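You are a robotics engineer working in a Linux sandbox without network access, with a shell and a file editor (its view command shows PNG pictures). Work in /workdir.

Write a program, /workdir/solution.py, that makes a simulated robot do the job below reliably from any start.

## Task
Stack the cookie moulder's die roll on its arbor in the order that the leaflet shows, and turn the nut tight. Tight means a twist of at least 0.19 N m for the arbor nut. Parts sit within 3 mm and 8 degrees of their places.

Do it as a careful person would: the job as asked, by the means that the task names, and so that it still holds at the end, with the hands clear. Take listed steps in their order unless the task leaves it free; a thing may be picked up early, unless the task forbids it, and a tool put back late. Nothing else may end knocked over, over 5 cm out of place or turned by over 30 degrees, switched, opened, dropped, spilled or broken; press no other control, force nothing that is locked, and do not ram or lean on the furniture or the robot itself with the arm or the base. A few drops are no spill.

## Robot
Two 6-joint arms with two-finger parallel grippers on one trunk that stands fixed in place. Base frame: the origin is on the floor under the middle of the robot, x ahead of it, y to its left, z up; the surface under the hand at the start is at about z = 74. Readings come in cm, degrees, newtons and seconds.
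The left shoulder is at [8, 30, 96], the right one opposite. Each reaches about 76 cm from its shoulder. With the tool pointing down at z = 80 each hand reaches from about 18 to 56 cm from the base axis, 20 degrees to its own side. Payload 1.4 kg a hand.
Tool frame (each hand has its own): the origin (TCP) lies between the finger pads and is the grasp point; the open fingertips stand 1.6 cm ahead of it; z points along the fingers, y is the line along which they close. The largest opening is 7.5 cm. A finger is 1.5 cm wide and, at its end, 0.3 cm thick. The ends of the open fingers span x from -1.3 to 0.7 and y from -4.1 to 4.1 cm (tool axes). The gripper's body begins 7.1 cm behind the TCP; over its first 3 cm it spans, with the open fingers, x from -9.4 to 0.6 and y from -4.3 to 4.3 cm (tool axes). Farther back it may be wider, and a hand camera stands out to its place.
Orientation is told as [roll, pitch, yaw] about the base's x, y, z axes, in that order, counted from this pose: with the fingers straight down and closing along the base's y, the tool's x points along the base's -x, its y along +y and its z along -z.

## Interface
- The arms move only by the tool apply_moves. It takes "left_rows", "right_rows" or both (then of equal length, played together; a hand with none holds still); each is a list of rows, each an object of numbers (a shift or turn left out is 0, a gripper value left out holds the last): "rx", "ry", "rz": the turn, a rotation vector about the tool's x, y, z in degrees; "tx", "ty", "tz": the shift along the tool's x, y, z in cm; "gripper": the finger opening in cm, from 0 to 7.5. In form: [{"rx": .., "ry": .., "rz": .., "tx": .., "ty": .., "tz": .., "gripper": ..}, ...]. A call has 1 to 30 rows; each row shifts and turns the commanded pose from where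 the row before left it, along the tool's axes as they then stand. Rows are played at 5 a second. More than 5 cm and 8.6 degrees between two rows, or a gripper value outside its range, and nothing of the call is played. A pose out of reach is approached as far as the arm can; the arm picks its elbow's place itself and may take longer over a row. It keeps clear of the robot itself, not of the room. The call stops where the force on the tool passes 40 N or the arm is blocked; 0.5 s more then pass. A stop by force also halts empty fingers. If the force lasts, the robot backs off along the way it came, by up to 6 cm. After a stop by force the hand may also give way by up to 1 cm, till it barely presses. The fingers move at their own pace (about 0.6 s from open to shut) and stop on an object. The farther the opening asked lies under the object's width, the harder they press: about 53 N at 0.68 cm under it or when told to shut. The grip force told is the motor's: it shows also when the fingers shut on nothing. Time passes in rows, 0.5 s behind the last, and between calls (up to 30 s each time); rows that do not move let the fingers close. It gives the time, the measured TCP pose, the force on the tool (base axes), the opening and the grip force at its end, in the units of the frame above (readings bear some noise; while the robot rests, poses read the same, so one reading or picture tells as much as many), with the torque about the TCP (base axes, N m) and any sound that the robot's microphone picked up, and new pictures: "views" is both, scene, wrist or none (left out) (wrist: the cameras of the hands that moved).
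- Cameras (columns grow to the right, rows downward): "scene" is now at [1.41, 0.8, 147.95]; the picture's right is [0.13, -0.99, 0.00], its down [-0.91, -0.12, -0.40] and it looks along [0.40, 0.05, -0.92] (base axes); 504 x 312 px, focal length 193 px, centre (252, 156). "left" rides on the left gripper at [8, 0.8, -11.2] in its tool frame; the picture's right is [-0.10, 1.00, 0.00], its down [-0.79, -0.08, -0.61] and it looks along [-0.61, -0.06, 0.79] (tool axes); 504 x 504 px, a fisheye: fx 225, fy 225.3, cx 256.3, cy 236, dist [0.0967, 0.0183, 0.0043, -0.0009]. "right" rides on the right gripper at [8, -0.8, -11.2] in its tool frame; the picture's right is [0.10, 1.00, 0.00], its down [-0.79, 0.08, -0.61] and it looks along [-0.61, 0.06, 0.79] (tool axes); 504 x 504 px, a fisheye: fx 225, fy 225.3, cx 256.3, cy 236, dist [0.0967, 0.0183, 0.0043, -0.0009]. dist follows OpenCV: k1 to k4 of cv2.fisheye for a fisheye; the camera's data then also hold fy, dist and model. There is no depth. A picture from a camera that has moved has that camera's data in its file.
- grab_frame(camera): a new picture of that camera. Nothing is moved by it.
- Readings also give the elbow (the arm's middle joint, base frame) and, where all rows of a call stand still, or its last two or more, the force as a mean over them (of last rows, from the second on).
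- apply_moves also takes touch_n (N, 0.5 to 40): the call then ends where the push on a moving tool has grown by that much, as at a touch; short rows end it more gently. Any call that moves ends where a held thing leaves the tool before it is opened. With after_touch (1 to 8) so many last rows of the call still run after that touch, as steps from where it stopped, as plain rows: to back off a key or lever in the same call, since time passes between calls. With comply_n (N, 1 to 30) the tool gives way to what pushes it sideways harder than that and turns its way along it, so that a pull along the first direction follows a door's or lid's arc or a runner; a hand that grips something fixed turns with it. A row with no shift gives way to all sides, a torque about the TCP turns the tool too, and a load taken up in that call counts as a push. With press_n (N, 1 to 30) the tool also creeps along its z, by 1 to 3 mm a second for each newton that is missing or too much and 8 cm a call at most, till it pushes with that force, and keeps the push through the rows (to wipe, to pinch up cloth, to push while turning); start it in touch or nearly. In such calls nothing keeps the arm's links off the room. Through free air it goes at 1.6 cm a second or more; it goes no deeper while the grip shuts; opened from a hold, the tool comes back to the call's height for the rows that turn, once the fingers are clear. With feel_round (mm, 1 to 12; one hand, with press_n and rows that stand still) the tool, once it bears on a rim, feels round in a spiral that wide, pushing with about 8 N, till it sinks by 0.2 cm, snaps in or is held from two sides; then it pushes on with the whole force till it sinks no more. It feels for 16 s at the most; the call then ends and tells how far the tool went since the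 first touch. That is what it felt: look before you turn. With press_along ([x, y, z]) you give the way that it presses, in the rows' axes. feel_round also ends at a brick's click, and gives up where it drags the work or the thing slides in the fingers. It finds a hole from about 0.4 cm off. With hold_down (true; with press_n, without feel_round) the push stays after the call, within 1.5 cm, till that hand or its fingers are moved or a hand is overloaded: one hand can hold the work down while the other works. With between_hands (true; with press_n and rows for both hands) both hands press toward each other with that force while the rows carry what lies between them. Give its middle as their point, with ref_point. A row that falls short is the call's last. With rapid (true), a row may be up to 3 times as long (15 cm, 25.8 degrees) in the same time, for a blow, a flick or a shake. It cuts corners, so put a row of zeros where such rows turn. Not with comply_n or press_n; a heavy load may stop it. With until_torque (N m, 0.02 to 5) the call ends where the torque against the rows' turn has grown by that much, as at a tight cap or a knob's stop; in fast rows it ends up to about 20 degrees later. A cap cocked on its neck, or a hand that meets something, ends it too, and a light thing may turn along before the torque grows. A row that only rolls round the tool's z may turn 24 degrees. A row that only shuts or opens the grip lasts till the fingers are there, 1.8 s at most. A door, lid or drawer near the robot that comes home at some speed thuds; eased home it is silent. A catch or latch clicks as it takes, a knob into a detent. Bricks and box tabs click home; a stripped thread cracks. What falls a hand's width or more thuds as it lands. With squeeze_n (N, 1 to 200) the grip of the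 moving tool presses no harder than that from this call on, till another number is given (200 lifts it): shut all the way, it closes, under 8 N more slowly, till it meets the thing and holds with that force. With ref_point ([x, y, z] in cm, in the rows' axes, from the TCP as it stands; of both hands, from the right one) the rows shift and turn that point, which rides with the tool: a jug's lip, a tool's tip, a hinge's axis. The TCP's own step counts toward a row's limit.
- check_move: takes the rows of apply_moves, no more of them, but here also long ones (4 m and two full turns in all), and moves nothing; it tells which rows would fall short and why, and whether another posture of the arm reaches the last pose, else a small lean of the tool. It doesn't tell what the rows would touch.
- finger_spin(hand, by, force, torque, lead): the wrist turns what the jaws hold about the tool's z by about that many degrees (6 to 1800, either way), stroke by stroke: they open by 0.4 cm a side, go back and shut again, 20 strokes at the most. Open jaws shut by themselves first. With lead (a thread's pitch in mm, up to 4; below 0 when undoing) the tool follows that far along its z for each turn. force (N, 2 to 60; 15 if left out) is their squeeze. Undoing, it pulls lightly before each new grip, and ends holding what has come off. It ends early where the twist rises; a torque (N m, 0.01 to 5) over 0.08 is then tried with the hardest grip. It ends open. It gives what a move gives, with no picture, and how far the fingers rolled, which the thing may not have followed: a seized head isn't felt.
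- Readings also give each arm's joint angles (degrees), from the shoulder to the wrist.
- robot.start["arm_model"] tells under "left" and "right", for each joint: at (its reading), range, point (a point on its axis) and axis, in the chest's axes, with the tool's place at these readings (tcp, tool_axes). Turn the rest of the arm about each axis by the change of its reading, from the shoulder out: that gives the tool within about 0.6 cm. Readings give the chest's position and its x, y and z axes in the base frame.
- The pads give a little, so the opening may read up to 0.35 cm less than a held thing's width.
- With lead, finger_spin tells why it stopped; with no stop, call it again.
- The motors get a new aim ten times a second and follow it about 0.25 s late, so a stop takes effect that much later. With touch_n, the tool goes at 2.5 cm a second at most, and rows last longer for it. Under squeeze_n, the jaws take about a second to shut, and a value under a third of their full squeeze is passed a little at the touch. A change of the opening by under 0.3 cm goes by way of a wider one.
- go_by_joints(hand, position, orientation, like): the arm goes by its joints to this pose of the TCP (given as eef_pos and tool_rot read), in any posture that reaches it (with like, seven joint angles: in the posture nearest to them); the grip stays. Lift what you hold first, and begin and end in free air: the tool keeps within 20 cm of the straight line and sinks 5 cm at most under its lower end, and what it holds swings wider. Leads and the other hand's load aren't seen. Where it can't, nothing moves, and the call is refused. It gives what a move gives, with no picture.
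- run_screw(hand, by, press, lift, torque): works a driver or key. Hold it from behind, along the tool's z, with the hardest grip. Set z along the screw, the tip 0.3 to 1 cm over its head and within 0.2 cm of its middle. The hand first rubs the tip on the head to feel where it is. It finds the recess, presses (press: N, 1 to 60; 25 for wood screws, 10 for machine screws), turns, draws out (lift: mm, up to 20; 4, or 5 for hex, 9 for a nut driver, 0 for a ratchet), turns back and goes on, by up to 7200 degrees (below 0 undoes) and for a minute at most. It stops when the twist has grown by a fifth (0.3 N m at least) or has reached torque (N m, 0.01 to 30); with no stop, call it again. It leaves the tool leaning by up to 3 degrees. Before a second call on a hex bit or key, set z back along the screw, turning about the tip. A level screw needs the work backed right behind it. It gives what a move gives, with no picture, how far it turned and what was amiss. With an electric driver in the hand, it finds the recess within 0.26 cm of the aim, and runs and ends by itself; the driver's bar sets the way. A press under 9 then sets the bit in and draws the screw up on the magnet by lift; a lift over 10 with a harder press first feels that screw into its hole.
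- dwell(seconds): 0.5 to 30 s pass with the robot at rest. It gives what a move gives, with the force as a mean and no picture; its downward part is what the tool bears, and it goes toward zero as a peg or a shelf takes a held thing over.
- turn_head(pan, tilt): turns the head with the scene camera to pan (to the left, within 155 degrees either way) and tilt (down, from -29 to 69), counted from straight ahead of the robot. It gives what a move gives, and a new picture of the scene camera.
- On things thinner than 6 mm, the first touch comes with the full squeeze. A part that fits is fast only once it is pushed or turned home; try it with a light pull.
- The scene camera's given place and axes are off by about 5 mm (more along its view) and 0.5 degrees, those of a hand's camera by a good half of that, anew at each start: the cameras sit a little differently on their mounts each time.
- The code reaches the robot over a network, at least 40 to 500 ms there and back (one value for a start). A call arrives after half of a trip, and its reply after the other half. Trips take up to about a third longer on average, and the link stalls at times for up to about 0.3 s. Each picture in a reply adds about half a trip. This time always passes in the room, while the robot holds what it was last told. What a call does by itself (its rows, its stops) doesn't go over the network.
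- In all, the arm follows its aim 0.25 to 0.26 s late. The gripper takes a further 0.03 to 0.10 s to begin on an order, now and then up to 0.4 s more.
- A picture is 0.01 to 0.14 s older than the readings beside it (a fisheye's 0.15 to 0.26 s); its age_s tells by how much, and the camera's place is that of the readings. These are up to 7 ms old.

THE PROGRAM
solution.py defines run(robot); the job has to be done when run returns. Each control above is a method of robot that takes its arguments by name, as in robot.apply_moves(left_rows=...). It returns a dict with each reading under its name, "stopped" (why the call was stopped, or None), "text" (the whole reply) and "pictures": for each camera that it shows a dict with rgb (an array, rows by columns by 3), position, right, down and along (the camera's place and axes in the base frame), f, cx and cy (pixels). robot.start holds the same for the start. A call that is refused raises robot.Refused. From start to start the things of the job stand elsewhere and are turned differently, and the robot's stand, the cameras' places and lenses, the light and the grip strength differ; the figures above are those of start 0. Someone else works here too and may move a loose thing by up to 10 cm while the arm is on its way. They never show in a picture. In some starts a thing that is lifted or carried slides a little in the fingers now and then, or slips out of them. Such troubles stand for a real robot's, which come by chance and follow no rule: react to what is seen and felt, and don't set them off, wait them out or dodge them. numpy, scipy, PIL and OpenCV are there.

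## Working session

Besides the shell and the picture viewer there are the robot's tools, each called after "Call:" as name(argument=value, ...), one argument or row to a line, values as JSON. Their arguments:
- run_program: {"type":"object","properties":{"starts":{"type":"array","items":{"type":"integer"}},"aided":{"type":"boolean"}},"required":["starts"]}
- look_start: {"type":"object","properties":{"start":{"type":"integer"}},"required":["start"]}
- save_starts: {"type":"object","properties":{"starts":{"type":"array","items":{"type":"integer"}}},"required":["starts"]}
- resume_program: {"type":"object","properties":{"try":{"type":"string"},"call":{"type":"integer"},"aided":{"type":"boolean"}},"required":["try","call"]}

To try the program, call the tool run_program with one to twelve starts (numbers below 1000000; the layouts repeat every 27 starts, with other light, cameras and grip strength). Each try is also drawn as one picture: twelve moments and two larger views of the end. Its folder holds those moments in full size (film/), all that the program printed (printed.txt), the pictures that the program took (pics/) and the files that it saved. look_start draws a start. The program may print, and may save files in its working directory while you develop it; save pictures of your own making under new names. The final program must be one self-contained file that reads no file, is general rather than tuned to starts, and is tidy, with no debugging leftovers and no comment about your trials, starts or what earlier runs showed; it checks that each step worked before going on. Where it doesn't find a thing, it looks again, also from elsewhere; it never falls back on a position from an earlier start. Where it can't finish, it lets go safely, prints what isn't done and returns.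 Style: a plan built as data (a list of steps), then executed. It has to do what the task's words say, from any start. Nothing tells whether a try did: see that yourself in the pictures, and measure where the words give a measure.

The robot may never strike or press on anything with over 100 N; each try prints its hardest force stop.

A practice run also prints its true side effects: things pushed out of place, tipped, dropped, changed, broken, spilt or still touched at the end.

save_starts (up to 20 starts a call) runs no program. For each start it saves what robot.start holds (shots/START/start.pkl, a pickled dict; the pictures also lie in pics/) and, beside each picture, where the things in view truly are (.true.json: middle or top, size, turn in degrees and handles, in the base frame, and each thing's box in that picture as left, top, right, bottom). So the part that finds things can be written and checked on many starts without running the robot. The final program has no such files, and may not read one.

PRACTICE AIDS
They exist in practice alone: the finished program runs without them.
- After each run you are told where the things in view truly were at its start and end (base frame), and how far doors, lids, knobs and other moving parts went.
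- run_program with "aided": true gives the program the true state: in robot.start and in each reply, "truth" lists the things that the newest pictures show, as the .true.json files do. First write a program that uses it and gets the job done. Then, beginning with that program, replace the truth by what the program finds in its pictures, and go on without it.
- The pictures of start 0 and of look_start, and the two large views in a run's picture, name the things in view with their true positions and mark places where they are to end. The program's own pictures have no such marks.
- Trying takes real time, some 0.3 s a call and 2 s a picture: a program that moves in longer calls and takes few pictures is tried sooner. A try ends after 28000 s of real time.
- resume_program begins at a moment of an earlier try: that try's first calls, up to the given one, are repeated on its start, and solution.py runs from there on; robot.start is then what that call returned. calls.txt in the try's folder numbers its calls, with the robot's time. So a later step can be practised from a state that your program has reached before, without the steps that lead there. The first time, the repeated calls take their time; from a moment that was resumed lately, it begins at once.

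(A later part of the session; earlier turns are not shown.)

View /workdir/v/a.png

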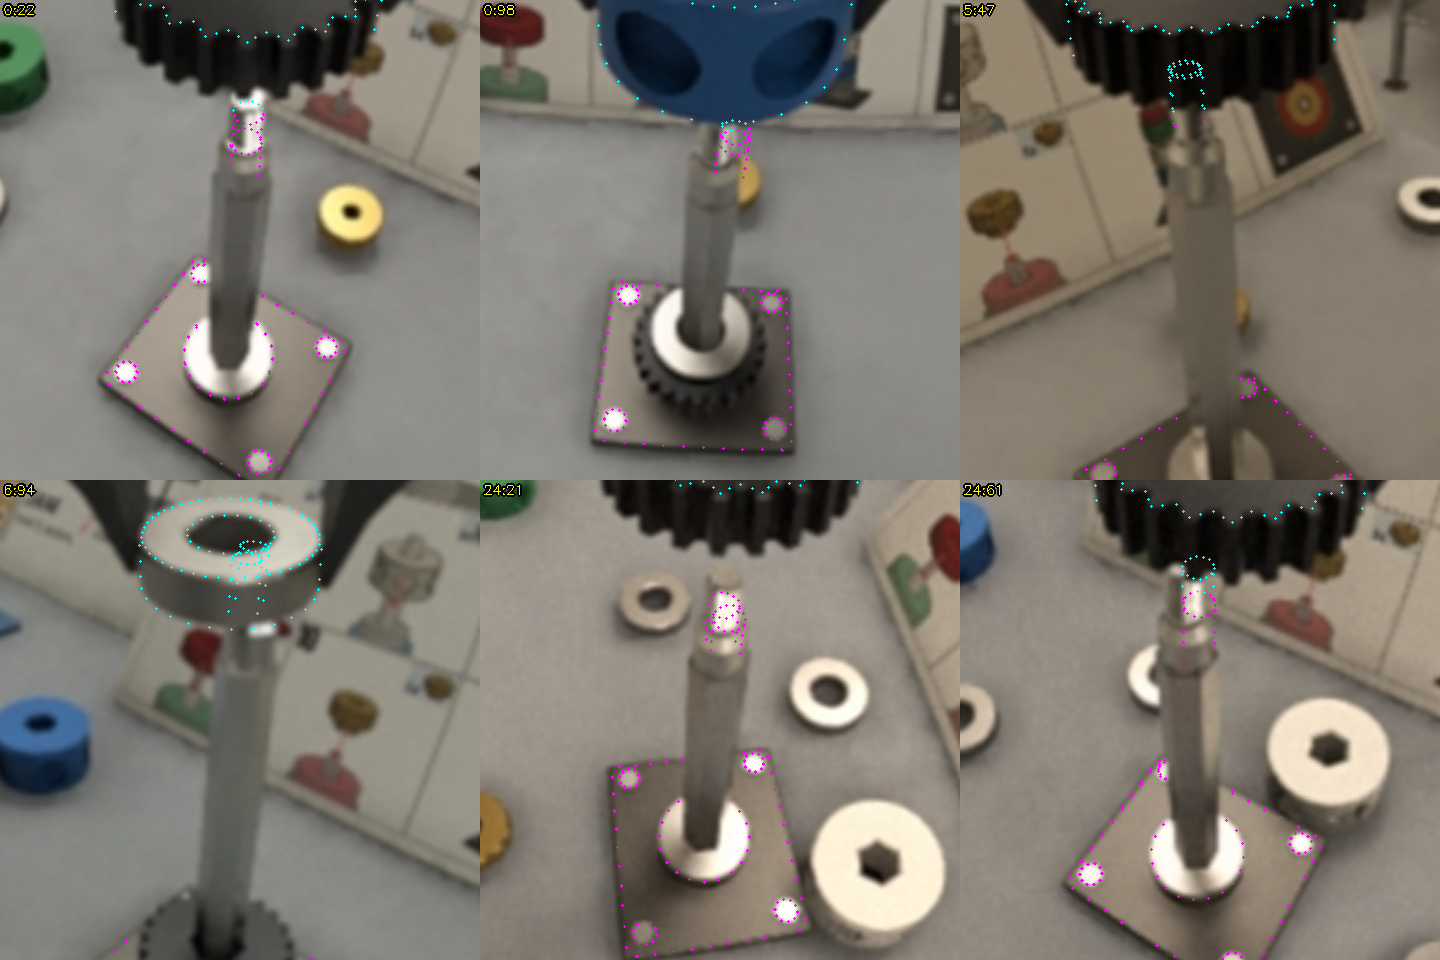

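```bash
cd /workdir && wc -l src/*.py dev/*.py && cat src/10_geometry.py src/20_pictures.py
```

```text
   121 src/10_geometry.py
   309 src/20_pictures.py
    54 src/30_kinematics.py
   102 src/40_bench.py
   165 src/45_survey.py
   153 src/50_arm.py
   502 src/70_job.py
    45 dev/base.py
    74 dev/calib.py
    34 dev/calib2.py
    62 dev/calib3.py
    56 dev/calib4.py
    24 dev/calib5.py
    38 dev/cam.py
    22 dev/e1.py
    38 dev/e2.py
    23 dev/fing.py
    32 dev/hand.py
    96 dev/harness.py
    41 dev/kin.py
    27 dev/kin0.py
     8 dev/resume.py
    21 dev/sheet.py
    28 dev/show.py
    17 dev/t1.py
    11 dev/t10.py
    41 dev/t11.py
    19 dev/t12.py
    14 dev/t13.py
    15 dev/t14.py
    10 dev/t2.py
    32 dev/t3.py
     3 dev/t4.py
     9 dev/t5.py
     7 dev/t6.py
     9 dev/t7.py
    12 dev/t8.py
    15 dev/t9.py
    28 dev/tv.py
     1 dev/x0.py
    21 dev/x1.py
    28 dev/x2.py
    31 dev/x3.py
    13 dev/x4.py
  2411 total
"""Stack the cookie moulder's die roll on its arbor and turn the nut tight.

Lengths are in cm, angles in degrees, poses are 4 x 4 matrices in the base frame.
"""
import math
from collections import namedtuple
from contextlib import suppress
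from itertools import chain, combinations_with_replacement, islice, product

import cv2
import numpy as np
from scipy.ndimage import maximum_filter
from scipy.optimize import linear_sum_assignment
from scipy.sparse.csgraph import dijkstra
from scipy.spatial.transform import Rotation

# ---------------------------------------------------------------- the kit

# `face` is the top face's radius, `under` the height at which the full radius begins, and `bore`
# the hole's radius (to the flats if it is hexed).
Part = namedtuple("Part", "name radius face height under bore hexed")
GEAR = Part("drive gear", 2.87, 2.72, 1.6, 0.0, 0.9, True)
SPACER = Part("spacer", 2.08, 2.02, 1.2, 0.0, 1.0, False)
BLUE = Part("blue die ring", 2.79, 2.78, 3.0, 0.0, 0.88, True)
WHITE = Part("white die ring", 2.79, 2.78, 3.0, 0.0, 0.88, True)
GREEN = Part("green die ring", 2.79, 2.78, 3.0, 0.0, 0.88, True)
COLLAR = Part("end collar", 2.48, 2.46, 1.4, 0.0, 0.82, False)
NUT = Part("arbor nut", 1.68, 1.63, 2.0, 0.6, 0.45, False)

# The leaflet's panels 2 to 10 each add a part. Which die ring goes where is read off the leaflet.
PANELS = {2: GEAR, 3: SPACER, 5: SPACER, 7: SPACER, 9: COLLAR, 10: NUT}
RING_PANELS = (4, 6, 8)

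# The arbor, in heights over its foot. The shaft's corners point along the plate's x.
PLATE_HALF, PLATE_TOP = (3.83, 4.33), 0.62
BOLT_HALF, BOLT_TOP, BOLT_RADIUS = (3.0, 3.5), 1.1, 0.48
BOSS_RADIUS, BOSS_TOP = 1.96, 2.2
SHAFT_RADIUS, SHAFT_TOP = 0.87, 15.6
STUD_RADIUS, STUD_TOP = 0.39, 19.5
PITCH = 0.15
BENCH_Z = 74.0

# The leaflet is a sheet that leans back; its frame lies in the middle of its lower edge, x to the back.
LEAFLET_LEAN, LEAFLET_TOP = 30.0, 26.5

# ---------------------------------------------------------------- poses

X, Y, Z = np.eye(3)
FINGERS_DOWN = np.diag([-1.0, 1.0, -1.0, 1.0])


def shift(offset):
    """The pose (or stack of poses) that only shifts."""
    offset = np.asarray(offset, float)
    pose = np.tile(np.eye(4), offset.shape[:-1] + (1, 1))
    pose[..., :3, 3] = offset
    return pose


def turn(vector):
    """The pose (or stack of poses) that only turns, by a rotation vector."""
    vector = np.asarray(vector, float)
    pose = np.tile(np.eye(4), vector.shape[:-1] + (1, 1))
    matrices = Rotation.from_rotvec(vector.reshape(-1, 3), degrees=True).as_matrix()
    pose[..., :3, :3] = matrices.reshape(vector.shape[:-1] + (3, 3))
    return pose


def turn_about(point, vector):
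    return shift(point) @ turn(vector) @ shift(-np.asarray(point, float))


def turn_of(pose):
    return Rotation.from_matrix(pose[:3, :3]).as_rotvec(degrees=True)


def inverse(pose):
    return np.linalg.inv(pose)


def carry(pose, points):
    """Points of a pose's own frame, told in the outer frame."""
    return np.asarray(points, float) @ np.swapaxes(pose[..., :3, :3], -1, -2) + (
        pose[..., None, :3, 3] if pose.ndim > 2 else pose[:3, 3])


def length(vector):
    return np.linalg.norm(vector, axis=-1)


def unit(vector):
    return vector / np.maximum(length(vector), 1e-9)[..., None]


def heading(vector):
    return math.degrees(math.atan2(vector[1], vector[0]))


def wrap(angle, period=360.0):
    return (angle + period / 2) % period - period / 2


def lean(pose):
    """The angle between a pose's z and the vertical."""
    return math.degrees(math.acos(np.clip(pose[2, 2], -1, 1)))


def span(reach, step):
    count = int(round(reach / step))
    return np.arange(-count, count + 1) * step


def grid(*axes):
    return np.stack(np.meshgrid(*axes, indexing="ij"), -1).reshape(-1, len(axes))


def standing(x, y, yaw=0.0):
    """The pose of a thing that stands on the bench."""
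    return shift([x, y, BENCH_Z]) @ turn(yaw * Z)


# ---------------------------------------------------------------- pictures and outlines

# Points on a thing's edges. Seen along `ahead`, the thing lies to the left; `lit` is +1 where it is
# the brighter side, -1 where it is the darker one and 0 where either may be.
Outline = namedtuple("Outline", "points ahead lit weight")
Fit = namedtuple("Fit", "pose found")


def joined(outlines):
    return Outline(*(np.concatenate(field) for field in zip(*outlines)))


def only(outline, keep):
    return Outline(*(field[keep] for field in outline))


def polyline(corners, per_side, lit=0, weight=1.0):
    corners = np.asarray(corners, float)
    sides = np.diff(corners, axis=0)
    along = (np.arange(per_side) + 0.5) / per_side
    points = (corners[:-1, None] + along[:, None] * sides[:, None]).reshape(-1, 3)
    count = len(points)
    return Outline(points, np.repeat(unit(sides), per_side, 0), np.full(count, lit), np.full(count, weight))


def corners_round(radii, angles, z):
    angles = np.radians(angles)
    return np.stack([radii * np.cos(angles), radii * np.sin(angles), np.full(len(angles), z)], -1)


def circle(radius, z, count, lit=0, weight=1.0, centre=(0, 0, 0)):
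    corners = corners_round(radius / math.cos(math.pi / count), np.linspace(0, 360, count + 1), z)
    return polyline(corners + centre, 1, lit, weight)


def flanks(radius, low, high, eye, count, weight=1.0):
    """The two sides of an upright cylinder, as the eye sees them."""
    out = math.degrees(math.acos(min(radius / max(length(eye[:2]), 1e-6), 1.0)))
    sides = []
    for angle, heights in ((heading(eye) + out, (low, high)), (heading(eye) - out, (high, low))):
        sides.append(polyline([corners_round(radius, [angle], z)[0] for z in heights], count, 0, weight))
    return joined(sides)


def facing(outline, eye):
    """The stretch of a level outline that lies on the eye's side."""
    return only(outline, np.sum(np.cross(outline.ahead, Z) * (eye - outline.points), -1) > 0)


def unhidden(outline, eye, cylinders):
    """What the upright cylinders (radius, low, high) on the z axis leave to be seen."""
    sight = eye - outline.points
    keep = np.ones(len(sight), bool)
    for radius, low, high in cylinders:
        enter, leave = ((z - outline.points[:, 2]) / sight[:, 2] for z in (low, high))
        nearest = -np.sum(outline.points[:, :2] * sight[:, :2], -1) / np.sum(sight[:, :2] ** 2, -1)
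        nearest = np.clip(nearest, np.maximum(enter, 0), np.maximum(leave, 0))
        distance = length((outline.points + nearest[:, None] * sight)[:, :2])
        keep &= (leave < 0.005) | (distance > radius + 0.12)
    return only(outline, keep)


def part_outline(part, eye, turned=True):
    """A part's edges; with `turned` false, only what doesn't depend on how it is turned."""
    dark = 0 if part is SPACER else -1
    if part.hexed and turned:
        corners = corners_round(part.bore / math.cos(math.pi / 6), np.arange(30, 391, 60), part.height)
        bore = polyline(corners, 4, dark)
    else:
        bore = circle(part.bore * (1.05 if part.hexed else 1), part.height, 20, dark)
    if part is GEAR and turned:
        angles = (np.arange(25)[:, None] * 15 + [-4.2, -2.2, 2.2, 4.2]).ravel()[:97]
        teeth = polyline(corners_round(np.resize([2.58, 2.83, 2.83, 2.58], 97), angles, part.height), 1, 0, 0.6)
        return joined([bore, teeth, flanks(part.radius, 0, part.height, eye, 4)])
    return joined([bore, circle(part.face, part.height, 48),
                   facing(circle(part.radius, part.under, 28, 0, 0.4), eye),
                   flanks(part.radius, part.under, part.height, eye, 3, 0.5)])


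def stack_cylinders(stack):
    """The arbor and the parts on it as (radius, low, high)."""
    cylinders = [(BOSS_RADIUS, PLATE_TOP, BOSS_TOP), (SHAFT_RADIUS, BOSS_TOP, STUD_TOP - 2)]
    for count, part in enumerate(stack):
        cylinders.append((part.radius, seat(stack[:count]), seat(stack[:count + 1])))
    return cylinders


def seat(stack):
    """The height over the arbor's foot at which the next part comes to sit."""
    return BOSS_TOP + sum(part.height for part in stack)


def foot_outline(eye, stack):
    corners = np.array([(1, 1), (-1, 1), (-1, -1), (1, -1), (1, 1)])
    pieces = [polyline(np.c_[corners * PLATE_HALF, np.full(5, PLATE_TOP)], 10, 0, 0.4)]
    pieces += [circle(BOLT_RADIUS, BOLT_TOP, 10, 1, 1.0, (x, y, 0)) for x, y in corners[:4] * BOLT_HALF]
    if not stack:
        pieces.append(circle(BOSS_RADIUS, BOSS_TOP - 0.15, 20, 1, 0.6))
    return unhidden(joined(pieces), eye, stack_cylinders(stack))


def top_outline(eye, stack):
    """The stud while it is bare, and the rims of the uppermost smooth, wide parts."""
    stud = [circle(STUD_RADIUS, STUD_TOP, 14, 1, 1.5), flanks(STUD_RADIUS, STUD_TOP - 1.8, STUD_TOP, eye, 4, 0.4)]
    hiders = stack_cylinders(stack) + [(STUD_RADIUS, SHAFT_TOP, STUD_TOP)]
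    rims = [unhidden(circle(part.radius, seat(stack[:count + 1]), 40, 0, 0.8), eye, hiders)
            for count, part in enumerate(stack) if part not in (GEAR, SPACER, NUT)]
    return joined(rims[-2:] if NUT in stack else stud + rims[-1:])


def finger_outline(opening):
    """The two fingers' edges in the tool frame, as the hand's camera sees them."""
    edge = np.array([(0.6, 1.65, -3.3), (0.6, 0.75, -1), (0.6, 0.5, 0), (0.6, 0.35, 1.2), (0.6, 0.15, 1.45),
                     (-0.1, 0, 1.5), (-0.8, 0, 1), (-1.55, 0, 0), (-3.1, 0, -2)]) + opening / 2 * Y
    return joined([polyline(edge, 4, -1), polyline((edge * [1, -1, 1])[::-1], 4, -1)])


class Picture:
    """A camera's picture and the means to lay outlines over it."""

    def __init__(self, shot, pose=None):
        if pose is None:
            pose = shift(shot["position"])
            axes = np.array([shot["right"], shot["down"], shot["along"]]).T
            pose[:3, :3] = Rotation.from_matrix(axes).as_matrix()
        self.pose = pose
        self.focal = np.array([shot["f"], shot.get("fy", shot["f"])])
        self.centre = np.array([shot["cx"], shot["cy"]], float)
        self.bend = shot["dist"] if shot.get("model") == "fisheye" else None
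        self.rgb = cv2.GaussianBlur(np.asarray(shot["rgb"], np.float32), (0, 0), 0.5)
        self.clear = np.zeros(self.rgb.shape[:2], np.uint8)
        self.clear[2:-2, 2:-2] = 1
        if self.bend is not None:
            rows, columns = np.indices(self.clear.shape)
            self.clear[np.hypot(columns - self.centre[0], rows - self.centre[1]) > 1.2 * self.focal[0]] = 0
        self.slopes = {}

    def eye(self, pose):
        """Where the camera is in a thing's own frame."""
        return (inverse(pose) @ self.pose)[:3, 3]

    def pixels(self, points):
        seen = (np.asarray(points, float) - self.pose[:3, 3]) @ self.pose[:3, :3]
        if self.bend is None:
            return seen[..., :2] / np.maximum(seen[..., 2:], 1e-3) * self.focal + self.centre
        off_axis = np.maximum(np.hypot(seen[..., 0], seen[..., 1]), 1e-9)
        angle = np.arctan2(off_axis, seen[..., 2])
        bent = angle * np.polyval([*self.bend[::-1], 1.0], angle ** 2)
        return seen[..., :2] * (bent / off_axis)[..., None] * self.focal + self.centre

    def hide(self, points):
        """Leave out what lies behind the hull of these points."""
        hull = cv2.convexHull(np.round(self.pixels(points)).astype(np.int32))
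        cv2.fillConvexPoly(self.clear, hull, 0)
        cv2.polylines(self.clear, [hull], True, 0, 3)

    def cells(self, pixels):
        """Row and column of the nearest pixel."""
        return (np.clip(pixels[..., 1] + 0.5, 0, self.clear.shape[0] - 1).astype(int),
                np.clip(pixels[..., 0] + 0.5, 0, self.clear.shape[1] - 1).astype(int))

    def sees(self, points):
        return self.clear[self.cells(self.pixels(points))] > 0

    def sample(self, pixels):
        table = np.atleast_2d(pixels[..., 0]).astype(np.float32), np.atleast_2d(pixels[..., 1]).astype(np.float32)
        found = cv2.remap(self.rgb, *table, cv2.INTER_LINEAR, borderMode=cv2.BORDER_REPLICATE)
        return found.reshape(pixels.shape[:-1] + (3,))

    def colours(self, points):
        return self.sample(self.pixels(points))

    def trace(self, outline, poses):
        """An outline's pixels, and the direction into the thing at each."""
        pixels = self.pixels(carry(poses, outline.points))
        ahead = unit(self.pixels(carry(poses, outline.points + 0.01 * outline.ahead)) - pixels)
        return pixels, ahead[..., ::-1] * [1, -1]

    def scores(self, outline, poses, blur):
        """For each pose, how well the outline runs along edges of the picture (at most 1)."""
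        if blur not in self.slopes:
            smooth = np.log(cv2.GaussianBlur(self.rgb, (0, 0), blur) + 25)
            scale = (blur + 0.7) / 8 * self.clear[..., None]
            self.slopes[blur] = [cv2.Sobel(smooth, -1, *order) * scale for order in ((1, 0), (0, 1))]
        results = []
        for first in range(0, len(poses), 2000):
            pixels, inward = self.trace(outline, poses[first:first + 2000])
            right, down = (slope[self.cells(pixels)] for slope in self.slopes[blur])
            across = right * inward[..., :1] + down * inward[..., 1:]
            along = right * inward[..., 1:] - down * inward[..., :1]
            rise = np.where(outline.lit == 0, length(across), outline.lit * across.sum(-1) / math.sqrt(3))
            results.append((np.tanh(rise / 0.2) - 0.7 * np.tanh(length(along) / 0.2)) @ outline.weight)
        return np.concatenate(results) / outline.weight.sum()

    def best(self, outline, poses, blur):
        return poses[np.argmax(self.scores(outline, poses, blur))]

    def edges(self, pixels, inward, lit, reach):
        """How far inward of each pixel the nearest good edge lies, and its contrast."""
        steps = span(reach + 1.5, 0.25)
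        profile = self.sample(pixels[:, None] + steps[:, None] * inward[:, None])
        change, steps = profile[:, 6:] - profile[:, :-6], steps[3:-3]
        rise = np.where(lit[:, None] == 0, length(change), lit[:, None] * change.sum(-1) / math.sqrt(3))
        crest = (rise >= maximum_filter(rise, (1, 5))) & (np.abs(steps) <= reach) & (rise > 0)
        merit = crest * np.sqrt(np.abs(rise)) * np.exp(-0.5 * (steps / reach) ** 2)
        rows, peak = np.arange(len(rise)), np.argmax(merit, 1)
        height = np.where(crest[rows, peak], rise[rows, peak], 0)
        mass = np.maximum(rise - 0.6 * height[:, None], 0) * (np.abs(steps - steps[peak, None]) <= 1)
        offset = mass @ steps / np.maximum(mass.sum(1), 1e-6)
        return offset, height / (profile[rows, peak + 3].mean(-1) + 25)

    def fit(self, outline_at, start, doubt, expected=None, reaches=(3, 2.5, 2, 1.5, 1.5, 1.2)):
        """Lay an outline onto the picture's edges.

        `doubt` tells how far the pose may turn about, and shift along, the axes of `expected`.
        """
        pose, expected = start, start if expected is None else expected
        nudges = np.array([turn(0.01 * axis) for axis in (X, Y, Z)] + [shift(0.01 * axis) for axis in (X, Y, Z)])
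        stiffness = np.diag(1 / np.square(doubt, dtype=float))
        found = 0.0
        for reach in reaches:
            whole = outline_at(self.eye(pose))
            outline = only(whole, self.sees(carry(pose, whole.points)))
            if len(outline.points) < 0.35 * len(whole.points):
                return Fit(pose, 0.0)
            pixels, inward = self.trace(outline, pose)
            offset, contrast = self.edges(pixels, inward, outline.lit, reach)
            moves = self.pixels(carry(pose @ nudges, outline.points)) - pixels
            slope = np.sum(moves * inward, -1).T / 0.01
            trust = outline.weight * np.clip(contrast / 0.15, 0, 1) ** 2 / 0.5 ** 2
            away = inverse(expected) @ pose
            away, step = np.r_[turn_of(away), away[:3, 3]], np.zeros(6)
            for _ in range(5):
                weight = trust / (1 + ((offset - slope @ step) / (0.3 * reach)) ** 2)
                step = np.linalg.solve(slope.T * weight @ slope + stiffness,
                                       slope.T * weight @ offset - stiffness @ away)
            pose = pose @ shift(step[3:]) @ turn(step[:3])
            found = np.average((np.abs(offset - slope @ step) < 0.8) & (contrast > 0.05), weights=outline.weight)
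        return Fit(pose, found)


def fit_arbor(picture, expected, stack, rough):
    """The arbor's pose in a hand camera's picture; `rough` widens the search for a first look."""
    eye, foot = picture.pose[:3, 3], expected[:3, 3]
    sight = unit(foot - eye)
    across = unit(np.cross(sight, Z))
    axes = np.array([across, np.cross(sight, across), sight])
    swing, roll, stretch = (11, 9, 0.08) if rough else (3.5, 2.5, 0.03)
    turns = turn_about(eye, grid(span(swing, 0.5), span(swing, 0.5), span(roll, 3 if rough else 2.5)) @ axes)
    poses = np.concatenate([turns @ shift(k * (foot - eye)) @ expected for k in span(stretch, stretch)])
    start = picture.best(foot_outline(picture.eye(expected), stack), poses, 1.6)
    doubt = (4, 4, 6, 2, 2, 2) if rough else (0.8, 0.8, 2, 1, 1, 1)
    start = picture.fit(lambda at: foot_outline(at, stack), start, doubt, expected).pose
    leans = start @ turn(grid(span(4 if rough else 2, 0.2), span(4 if rough else 2, 0.2), [0]))
    start = picture.best(top_outline(picture.eye(start), stack), leans, 1.2)
    pose = picture.fit(lambda at: joined([foot_outline(at, stack), top_outline(at, stack)]), start, doubt, expected).pose
    return Fit(pose, min(picture.fit(lambda at: piece(at, stack), pose, np.full(6, 1e-3), reaches=(1.2,)).found
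                         for piece in (foot_outline, top_outline)))


def fit_part(picture, part, expected, offsets, doubt):
    """A part's pose in a hand camera's picture, sought at these offsets from the expected one."""
    plain = part_outline(part, picture.eye(expected), turned=False)
    start = picture.best(plain, expected @ offsets, 1.6)
    fit = picture.fit(lambda eye: part_outline(part, eye, turned=False), start, doubt, expected)
    if not part.hexed:
        return fit
    spins = turn(span(30, 1)[:, None] * Z)
    shifts = shift(grid(span(0.1, 0.05), span(0.1, 0.05), [0]))
    spin, nudge = divmod(np.argmax(picture.scores(part_outline(part, picture.eye(fit.pose)),
                                                  (fit.pose @ shifts @ spins[:, None]).reshape(-1, 4, 4), 0.7)),
                         len(shifts))
    return picture.fit(lambda eye: part_outline(part, eye), fit.pose @ shifts[nudge] @ spins[spin],
                       (*doubt[:2], 10, *doubt[3:]), expected @ spins[spin], (1.5, 1.5, 1.2, 1.2))


def fit_stacked(picture, arbor, stack):
    """How high on the arbor the last part of the stack is."""
    part, low = stack[-1], seat(stack[:-1])

    def outline_at(eye):
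        rim = part_outline(part, eye)
        return unhidden(only(rim, length(rim.points[:, :2]) > part.bore + 0.5), eye, [(part.bore, 0, part.height + 4)])

    heights = np.arange(low - 0.8, STUD_TOP + 0.3, 0.1)
    poses = arbor @ shift(heights[:, None] * Z)
    scores = np.concatenate([picture.scores(outline_at(picture.eye(batch[0])), batch, 0.8)
                             for batch in np.array_split(poses, 6)])
    return picture.fit(outline_at, poses[np.argmax(scores)], (0.3, 0.3, 2, 0.04, 0.04, 0.5), reaches=(2, 1.5, 1.2))


def fit_fingers(picture, tool, opening):
    """Where the tool truly is before its own camera."""
    outline = finger_outline(opening)
    start = picture.best(outline, tool @ shift(grid(span(0.7, 0.1), span(0.7, 0.1), span(0.6, 0.2))), 1.2)
    return picture.fit(lambda eye: outline, start, (0.3, 0.3, 0.3, 0.3, 0.3, 0.3), tool)


def hide_part(picture, part, pose):
    picture.hide(carry(pose, np.concatenate([circle(part.radius, z, 16).points for z in (0, part.height)])))


def hide_hand(picture, tool, opening):
    finger = np.array([(0.6, 0.4, 1.5), (-0.8, 0, 1.1), (-0.1, 0, 1.55), (-6, 0, -6), (0.6, 2.6, -5.5), (0.6, 0, -7)])
    for side in (1, -1):
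        picture.hide(carry(tool, (finger + opening / 2 * Y) * [1, side, 1]))
    picture.hide(carry(tool, grid([-9, 0.6], [-5, 0, 5], [-6.6, -16])))
```

```bash
cd /workdir && cat src/30_kinematics.py src/40_bench.py src/50_arm.py
```

```text
# ---------------------------------------------------------------- how an arm is built

SIDES = {"left": 1, "right": -1}
LIMITS = np.array([(-148, 173), (-88, 118), (20, 175), (-88, 88), (2, 178), (-118, 118)], float)
UPPER_ARM, FOREARM, WRIST, HAND = 26.4, np.array([-6, 0, 24.5]), 7.4, np.array([4.4, 0, 16.63])
CAMERA = np.array([8.0, 0, -11.1])
TRUNK_RADIUS = 9.0
DRAG = np.array([0.23, 0.55, 0.55, 0.65, 0.4, 0.4])     # how far friction holds each joint behind its aim
LEVER = np.array([0.85, 0.85, 0.6, 0.4, 0.3, 0.1])      # about how far each joint's degree takes the tool
READY = np.array([0.0, -20, 110, 60, 90, 0])
PARKED = np.array([-35.0, -20, 110, 60, 90, 0])


def shoulder(side):
    return np.array([6.0, 30.0 * SIDES[side], 96.0])


def links(side, angles):
    """The poses of forearm, wrist and tool at these joint angles."""
    sign = SIDES[side]
    swing, raise_, bend, nod, roll, spin = np.moveaxis(np.asarray(angles, float)[..., None], -2, 0)
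    upper = shift(shoulder(side)) @ turn(-sign * swing * Z) @ shift(2 * X) @ turn(raise_ * Y)
    fore = upper @ shift(UPPER_ARM * Z) @ turn(bend * Y)
    wrist = fore @ shift(FOREARM) @ turn((nod - 180) * Y) @ shift(-WRIST * Z)
    return fore, wrist, wrist @ turn(sign * (roll - 90) * X) @ FINGERS_DOWN @ turn(-sign * spin * Z) @ shift(HAND)


def tool_at(side, angles):
    return links(side, angles)[-1]


def angles_for(side, tool):
    """The joint angles for a tool pose (or stack of them); out of reach, the elbow's is under its limit."""
    sign = SIDES[side]
    centre = (tool @ shift(-HAND))[..., :3, 3] - shoulder(side)
    swing = np.degrees(np.arctan2(centre[..., 1], centre[..., 0]))
    level = turn(-swing[..., None] * Z) @ tool
    nod = np.arctan2(-level[..., 0, 2], -level[..., 2, 2])
    roll = np.degrees(np.arcsin(np.clip(level[..., 1, 2], -1, 1)))
    out, up = length(centre[..., :2]) - 2 + WRIST * np.sin(nod), centre[..., 2] + WRIST * np.cos(nod)
    fore = length(FOREARM)
    bend = np.arccos(np.clip((out ** 2 + up ** 2 - UPPER_ARM ** 2 - fore ** 2) / (2 * UPPER_ARM * fore), -1, 1))
    raise_ = np.degrees(np.arctan2(out, up) - np.arctan2(fore * np.sin(bend), UPPER_ARM + fore * np.cos(bend)))
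    bend, nod = np.degrees(bend + math.atan2(-FOREARM[0], FOREARM[2])), np.degrees(nod)
    rest = inverse(turn(nod[..., None] * Y) @ turn(roll[..., None] * X) @ FINGERS_DOWN) @ level
    spin = np.degrees(np.arctan2(rest[..., 1, 0], rest[..., 0, 0]))
    return np.stack([-sign * swing, raise_, bend, nod + 180 - raise_ - bend, 90 + sign * roll, -sign * spin], -1)


def leeway(angles):
    """How far the joints are from their nearest limit."""
    return np.minimum(angles - LIMITS[:, 0], LIMITS[:, 1] - angles).min(-1)


# ---------------------------------------------------------------- what stands where

# Balls (x, y, z, radius) that enclose the arm's pieces, each in the piece's own frame.
FINGER_BALLS = np.array([(x, radius - 0.1, z, radius)
                         for z, back, radius, count in ((1.3, -0.6, 0.25, 2), (0.5, -1.3, 0.35, 3), (-0.5, -2, 0.5, 3),
                                                        (-1.8, -3, 0.7, 3), (-3.3, -4.2, 1, 3), (-5.3, -5.8, 1.4, 3))
                         for x in np.linspace(0.7 - radius, back + radius, count)] + [(-6.5, 1, -6.6, 1.6)])
CAMERA_BALL = (8.9, 0, -12.2, 2.7)
BODY_BALLS = np.array([(x, y, -8.9, 1.9) for x in (-1.2, -4.4, -7.6) for y in (-3.2, 0, 3.2)]
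                      + [(-4.4, 0, -12, 3.1), (-4.4, 0, -16, 3.3), CAMERA_BALL, (5, 0, -12.6, 1.5)])
WRIST_BALLS = np.array([(0, 0, 0, 3.5), (3.5, 0, 0, 3.3), (7, 0, 0, 3.3), (4, 0, 4.5, 3.3), (0, 0, 7.4, 3.8)])
FOREARM_BALLS = np.array([(-6, 0, z, 3.8) for z in (4, 8, 12, 16, 20)])
OPEN = 7.5

Loose = namedtuple("Loose", "part pose")
Load = namedtuple("Load", "part grip")


def hand_balls(opening, load):
    finger = FINGER_BALLS + [0, opening / 2, 0, 0]
    balls = [finger, finger * [1, -1, 1, 1], BODY_BALLS]
    if load:
        half = load.part.height / 2
        ring = corners_round(load.part.radius - half, np.arange(0, 360, 45), half)
        balls.append(np.c_[carry(load.grip, ring), np.full(len(ring), half)])
    return np.concatenate(balls)


def outside(beyond):
    """The distance from a box, given how far beyond each pair of its sides a point lies."""
    return length(np.maximum(beyond, 0)) + np.minimum(beyond.max(-1), 0)


class Bench:
    """The arbor with its stack, the loose parts and the leaflet, as last seen."""

    def __init__(self, arbor, leaflet, stack=()):
        self.arbor, self.leaflet, self.stack, self.loose = arbor, leaflet, list(stack), []

    def columns(self, but=None):
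        """The round things in the way as upright cylinders (x, y, radius, top)."""
        foot = self.arbor[:2, 3]
        columns = [(*foot, radius, BENCH_Z + top)
                   for radius, _, top in stack_cylinders(self.stack) + [(STUD_RADIUS, SHAFT_TOP, STUD_TOP)]]
        columns += [(*thing.pose[:2, 3], thing.part.radius, BENCH_Z + thing.part.height)
                    for thing in self.loose if thing is not but]
        return np.array(columns)

    def clearance(self, side, angles, opening=OPEN, load=None, but=None, floor=BENCH_Z):
        """How far the arm stays from everything, for each row of joint angles."""
        pieces = list(zip(links(side, np.atleast_2d(angles)), (FOREARM_BALLS, WRIST_BALLS, hand_balls(opening, load))))
        centres = np.concatenate([carry(pose, balls[:, :3]) for pose, balls in pieces], 1)
        radii = np.concatenate([balls[:, 3] for _, balls in pieces])
        columns = self.columns(but)
        beyond = np.stack([length(centres[..., None, :2] - columns[:, :2]) - columns[:, 2],
                           centres[..., 2:] - columns[:, 3]], -1)
        behind, _, up = np.moveaxis(carry(inverse(self.leaflet), centres), -1, 0)
        slope = math.radians(LEAFLET_LEAN)
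        gaps = [outside(beyond).min(-1),
                outside(np.abs(carry(inverse(self.arbor), centres)) - [*PLATE_HALF, BOLT_TOP - 0.3]),
                np.maximum(up * math.sin(slope) - behind * math.cos(slope), up - LEAFLET_TOP),
                centres[..., 2] - floor, length(centres[..., :2]) - TRUNK_RADIUS]
        return (np.min(gaps, 0) - radii).min(-1)

    def route(self, side, start, goal, opening, load, margin):
        """Joint angles to pass through from start to goal, or None."""
        nodes = np.concatenate([[start, goal], escapes(side, start), escapes(side, goal), [READY]])
        room = self.clearance(side, nodes, opening, load)
        keep = (leeway(nodes) > 1) & (room > margin)
        keep[:2] = True
        nodes, room = nodes[keep], np.minimum(room[keep] - 0.1, margin)
        places = tool_at(side, nodes)[:, :3, 3]
        cost = length(places[:, None] - places) + 0.2 * np.abs(nodes[:, None] - nodes).max(-1) + 3
        free = set()
        while True:
            total, before = dijkstra(cost, indices=0, return_predecessors=True)
            if np.isinf(total[1]):
                return None
            way = [1]
            while way[0]:
                way.insert(0, before[way[0]])
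            for a, b in zip(way, way[1:]):
                if (a, b) not in free:
                    steps = np.linspace(nodes[a], nodes[b], int(cost[a, b]))
                    walked = np.linspace(0, cost[a, b], len(steps))
                    needed = np.minimum(np.minimum(room[a] + 0.25 * walked, room[b] + 0.25 * walked[::-1]), margin)
                    if (self.clearance(side, steps, opening, load) < needed).any():
                        cost[a, b] = cost[b, a] = np.inf
                        break
                    free.add((a, b))
            else:
                return nodes[way]


def escapes(side, angles):
    """Postures above, behind and beside this one, with the tool turned as it is."""
    tool = tool_at(side, angles)
    inward = unit((shoulder(side) - tool[:3, 3]) * [1, 1, 0])
    steps = grid([0, 6, 13], [-9, 0, 9], [0, 5, 11, 17, 23]) @ np.array([inward, np.cross(Z, inward), Z])
    return angles_for(side, shift(steps) @ tool)


# ---------------------------------------------------------------- driving an arm

class Trouble(Exception):
    """A step did not work out."""


class Stopped(Trouble):
    """The robot ended a move early."""


class Arm:
    """One arm. Its `angles` and `tool` are the readings, corrected by the last sight of the arbor."""

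    def __init__(self, robot, side):
        self.robot, self.side = robot, side
        self.offset, self.mount, self.load, self.sighted = np.zeros(6), None, None, False
        self.note(robot.start)
        self.aim, self.lead = self.read, np.array([-DRAG, DRAG])
        self.find_mount(robot.start["pictures"][side])

    @property
    def angles(self):
        return self.read + self.offset

    @property
    def tool(self):
        return tool_at(self.side, self.angles)

    @property
    def parked(self):
        return np.abs(self.read - PARKED).max() < 12

    def note(self, reply):
        pose = shift(reply[f"{self.side}_eef_pos"])
        pose[:3, :3] = Rotation.from_euler("xyz", reply[f"{self.side}_tool_rot"], degrees=True).as_matrix()
        self.read = angles_for(self.side, pose @ FINGERS_DOWN)
        self.opening = reply[f"{self.side}_grip_width"]
        self.force, self.torque = (np.array(reply[f"{self.side}_{name}"]) for name in ("contact_force", "ft_torque"))

    def find_mount(self, shot):
        """Tell from the fingers in the camera's picture how the camera sits on the hand."""
        picture = Picture(shot)
        fit = fit_fingers(picture, tool_at(self.side, self.read), self.opening)
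        if self.mount is None or fit.found > self.mount.found:
            self.mount = Fit(inverse(fit.pose) @ picture.pose, fit.found)

    def anchor(self):
        """Aim the motors where the arm is, so that their aim is known."""
        pose, self.aim = tool_at(self.side, self.read) @ FINGERS_DOWN, self.read
        self.note(self.robot.go_by_joints(
            hand=self.side, position=pose[:3, 3].tolist(), like=np.insert(self.read, 2, 0).tolist(),
            orientation=Rotation.from_matrix(pose[:3, :3]).as_euler("xyz", degrees=True).tolist()))

    def call(self, rows, **options):
        reply = self.robot.apply_moves(**{f"{self.side}_rows": rows}, **options)
        self.note(reply)
        if reply["stopped"] or f"{self.side} hand out of reach" in reply["text"]:
            self.aim = self.read
            raise Stopped(f"the {self.side} arm was stopped: {reply['stopped'] or 'out of reach'}")
        return reply

    def play(self, aims, opening=None, **options):
        """Send the motors through these aims, one row for each; the fingers go to `opening` first."""
        for first in range(0, len(aims), 29):
            batch = np.vstack([self.aim, aims[first:first + 29]])
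            poses = tool_at(self.side, batch)
            rows = [dict(zip(("tx", "ty", "tz", "rx", "ry", "rz"), map(float, (*step[:3, 3], *turn_of(step)))))
                    for step in inverse(poses[:-1]) @ poses[1:]]
            if opening is not None and not first:
                rows.insert(0, {"gripper": opening})
            self.aim = batch[-1]
            self.call(rows, **options)

    def follow(self, path, free=False, **options):
        """Go through these postures, leading each joint by what its friction holds it back.

        After a way through `free` air, a share of what was missed goes into the next move.
        """
        aims, mark = [], self.angles
        lead = np.clip(self.aim - self.read, self.lead[0], self.lead[1])
        for angles in path:
            moves = np.abs(angles - mark) > 0.04
            lead = np.where(moves, np.where(angles > mark, self.lead[1], self.lead[0]), lead)
            mark = np.where(moves, angles, mark)
            aims.append(angles - self.offset + lead)
        self.play(spaced(self.side, np.vstack([self.aim, aims])), **options)
        if free:
            self.aim = self.aim + 0.3 * (self.angles - path[-1])

    def sweep(self, way):
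        """Go through free air by way of these postures, gently at both ends."""
        fine = np.vstack([way[0], spaced(self.side, way, 0.25, 0.5)])
        times = np.linspace(0, 1, len(fine) // 12 + 4)[1:]
        eased = 0.5 * times + 0.25 * (1 - np.cos(math.pi * times))
        self.follow(fine[np.round(eased * (len(fine) - 1)).astype(int)], free=True)

    def glide(self, goal, pace=1.0, **options):
        """Take the tool straight to a pose, `pace` cm to a row."""
        self.follow(self.checked(line(self.tool, goal, pace)), **options)

    def checked(self, tools):
        angles = angles_for(self.side, tools)
        if leeway(angles).min() < -1:
            raise Trouble(f"a pose is out of the {self.side} arm's reach")
        return angles

    def settle(self, goal, tolerance, rounds):
        """Work the joints against their friction until the tool is at the goal; for free air only."""
        wanted, lead, joints = self.checked(goal), self.lead.copy(), np.arange(6)
        for _ in range(rounds):
            miss = wanted - self.angles
            if length(goal[:3, 3] - self.tool[:3, 3]) < tolerance and np.abs(miss).max() < 0.2 + 2 * tolerance:
                break
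            moves, way, before = np.abs(miss) > 0.3 * tolerance / LEVER, (miss > 0).astype(int), self.read
            self.play(spaced(self.side, [self.aim, np.where(moves, wanted - self.offset + lead[way, joints], self.aim)]))
            stuck = np.abs(self.read - before) < 0.03
            lead[way, joints] = np.where(moves, self.aim - self.read + stuck * 0.08 * np.sign(miss), lead[way, joints])
        self.lead += 0.3 * (np.clip(lead, -2 * DRAG, 2 * DRAG) - self.lead)

    def holds(self, part):
        return abs(self.opening + 0.2 - 2 * part.radius) < 0.45

    def grip(self, opening, **options):
        self.call([{"gripper": float(np.clip(opening, 0, OPEN))}], **options)

    def look(self):
        """The hand camera's picture, with the hand itself left out."""
        shot = self.call([{}], views="wrist")["pictures"][self.side]
        picture = Picture(shot, self.tool @ self.mount.pose)
        hide_hand(picture, self.tool, self.opening)
        return picture


def line(start, goal, pace):
    """Tool poses on the straight way from start to goal, without the start."""
    spin, way = turn_of(inverse(start) @ goal), goal[:3, 3] - start[:3, 3]
    shares = np.linspace(0, 1, int(max(length(way), length(spin) / 4) / pace) + 2)[1:, None]
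    return shift(shares * way) @ start @ turn(shares * spin)


def spaced(side, way, shift_limit=4.8, turn_limit=8.4):
    """The postures after the first, filled in so that the tool's steps keep within the limits."""
    way = np.asarray(way)
    while True:
        poses = tool_at(side, way)
        steps = inverse(poses[:-1]) @ poses[1:]
        turns = np.degrees(Rotation.from_matrix(steps[:, :3, :3]).magnitude())
        counts = np.ceil(np.maximum(length(steps[:, :3, 3]) / shift_limit, turns / turn_limit) + 1e-9).astype(int)
        if counts.max() == 1:
            return way[1:]
        way = np.vstack([way[:1]] + [np.linspace(a, b, count + 1)[1:] for a, b, count in zip(way, way[1:], counts)])
```

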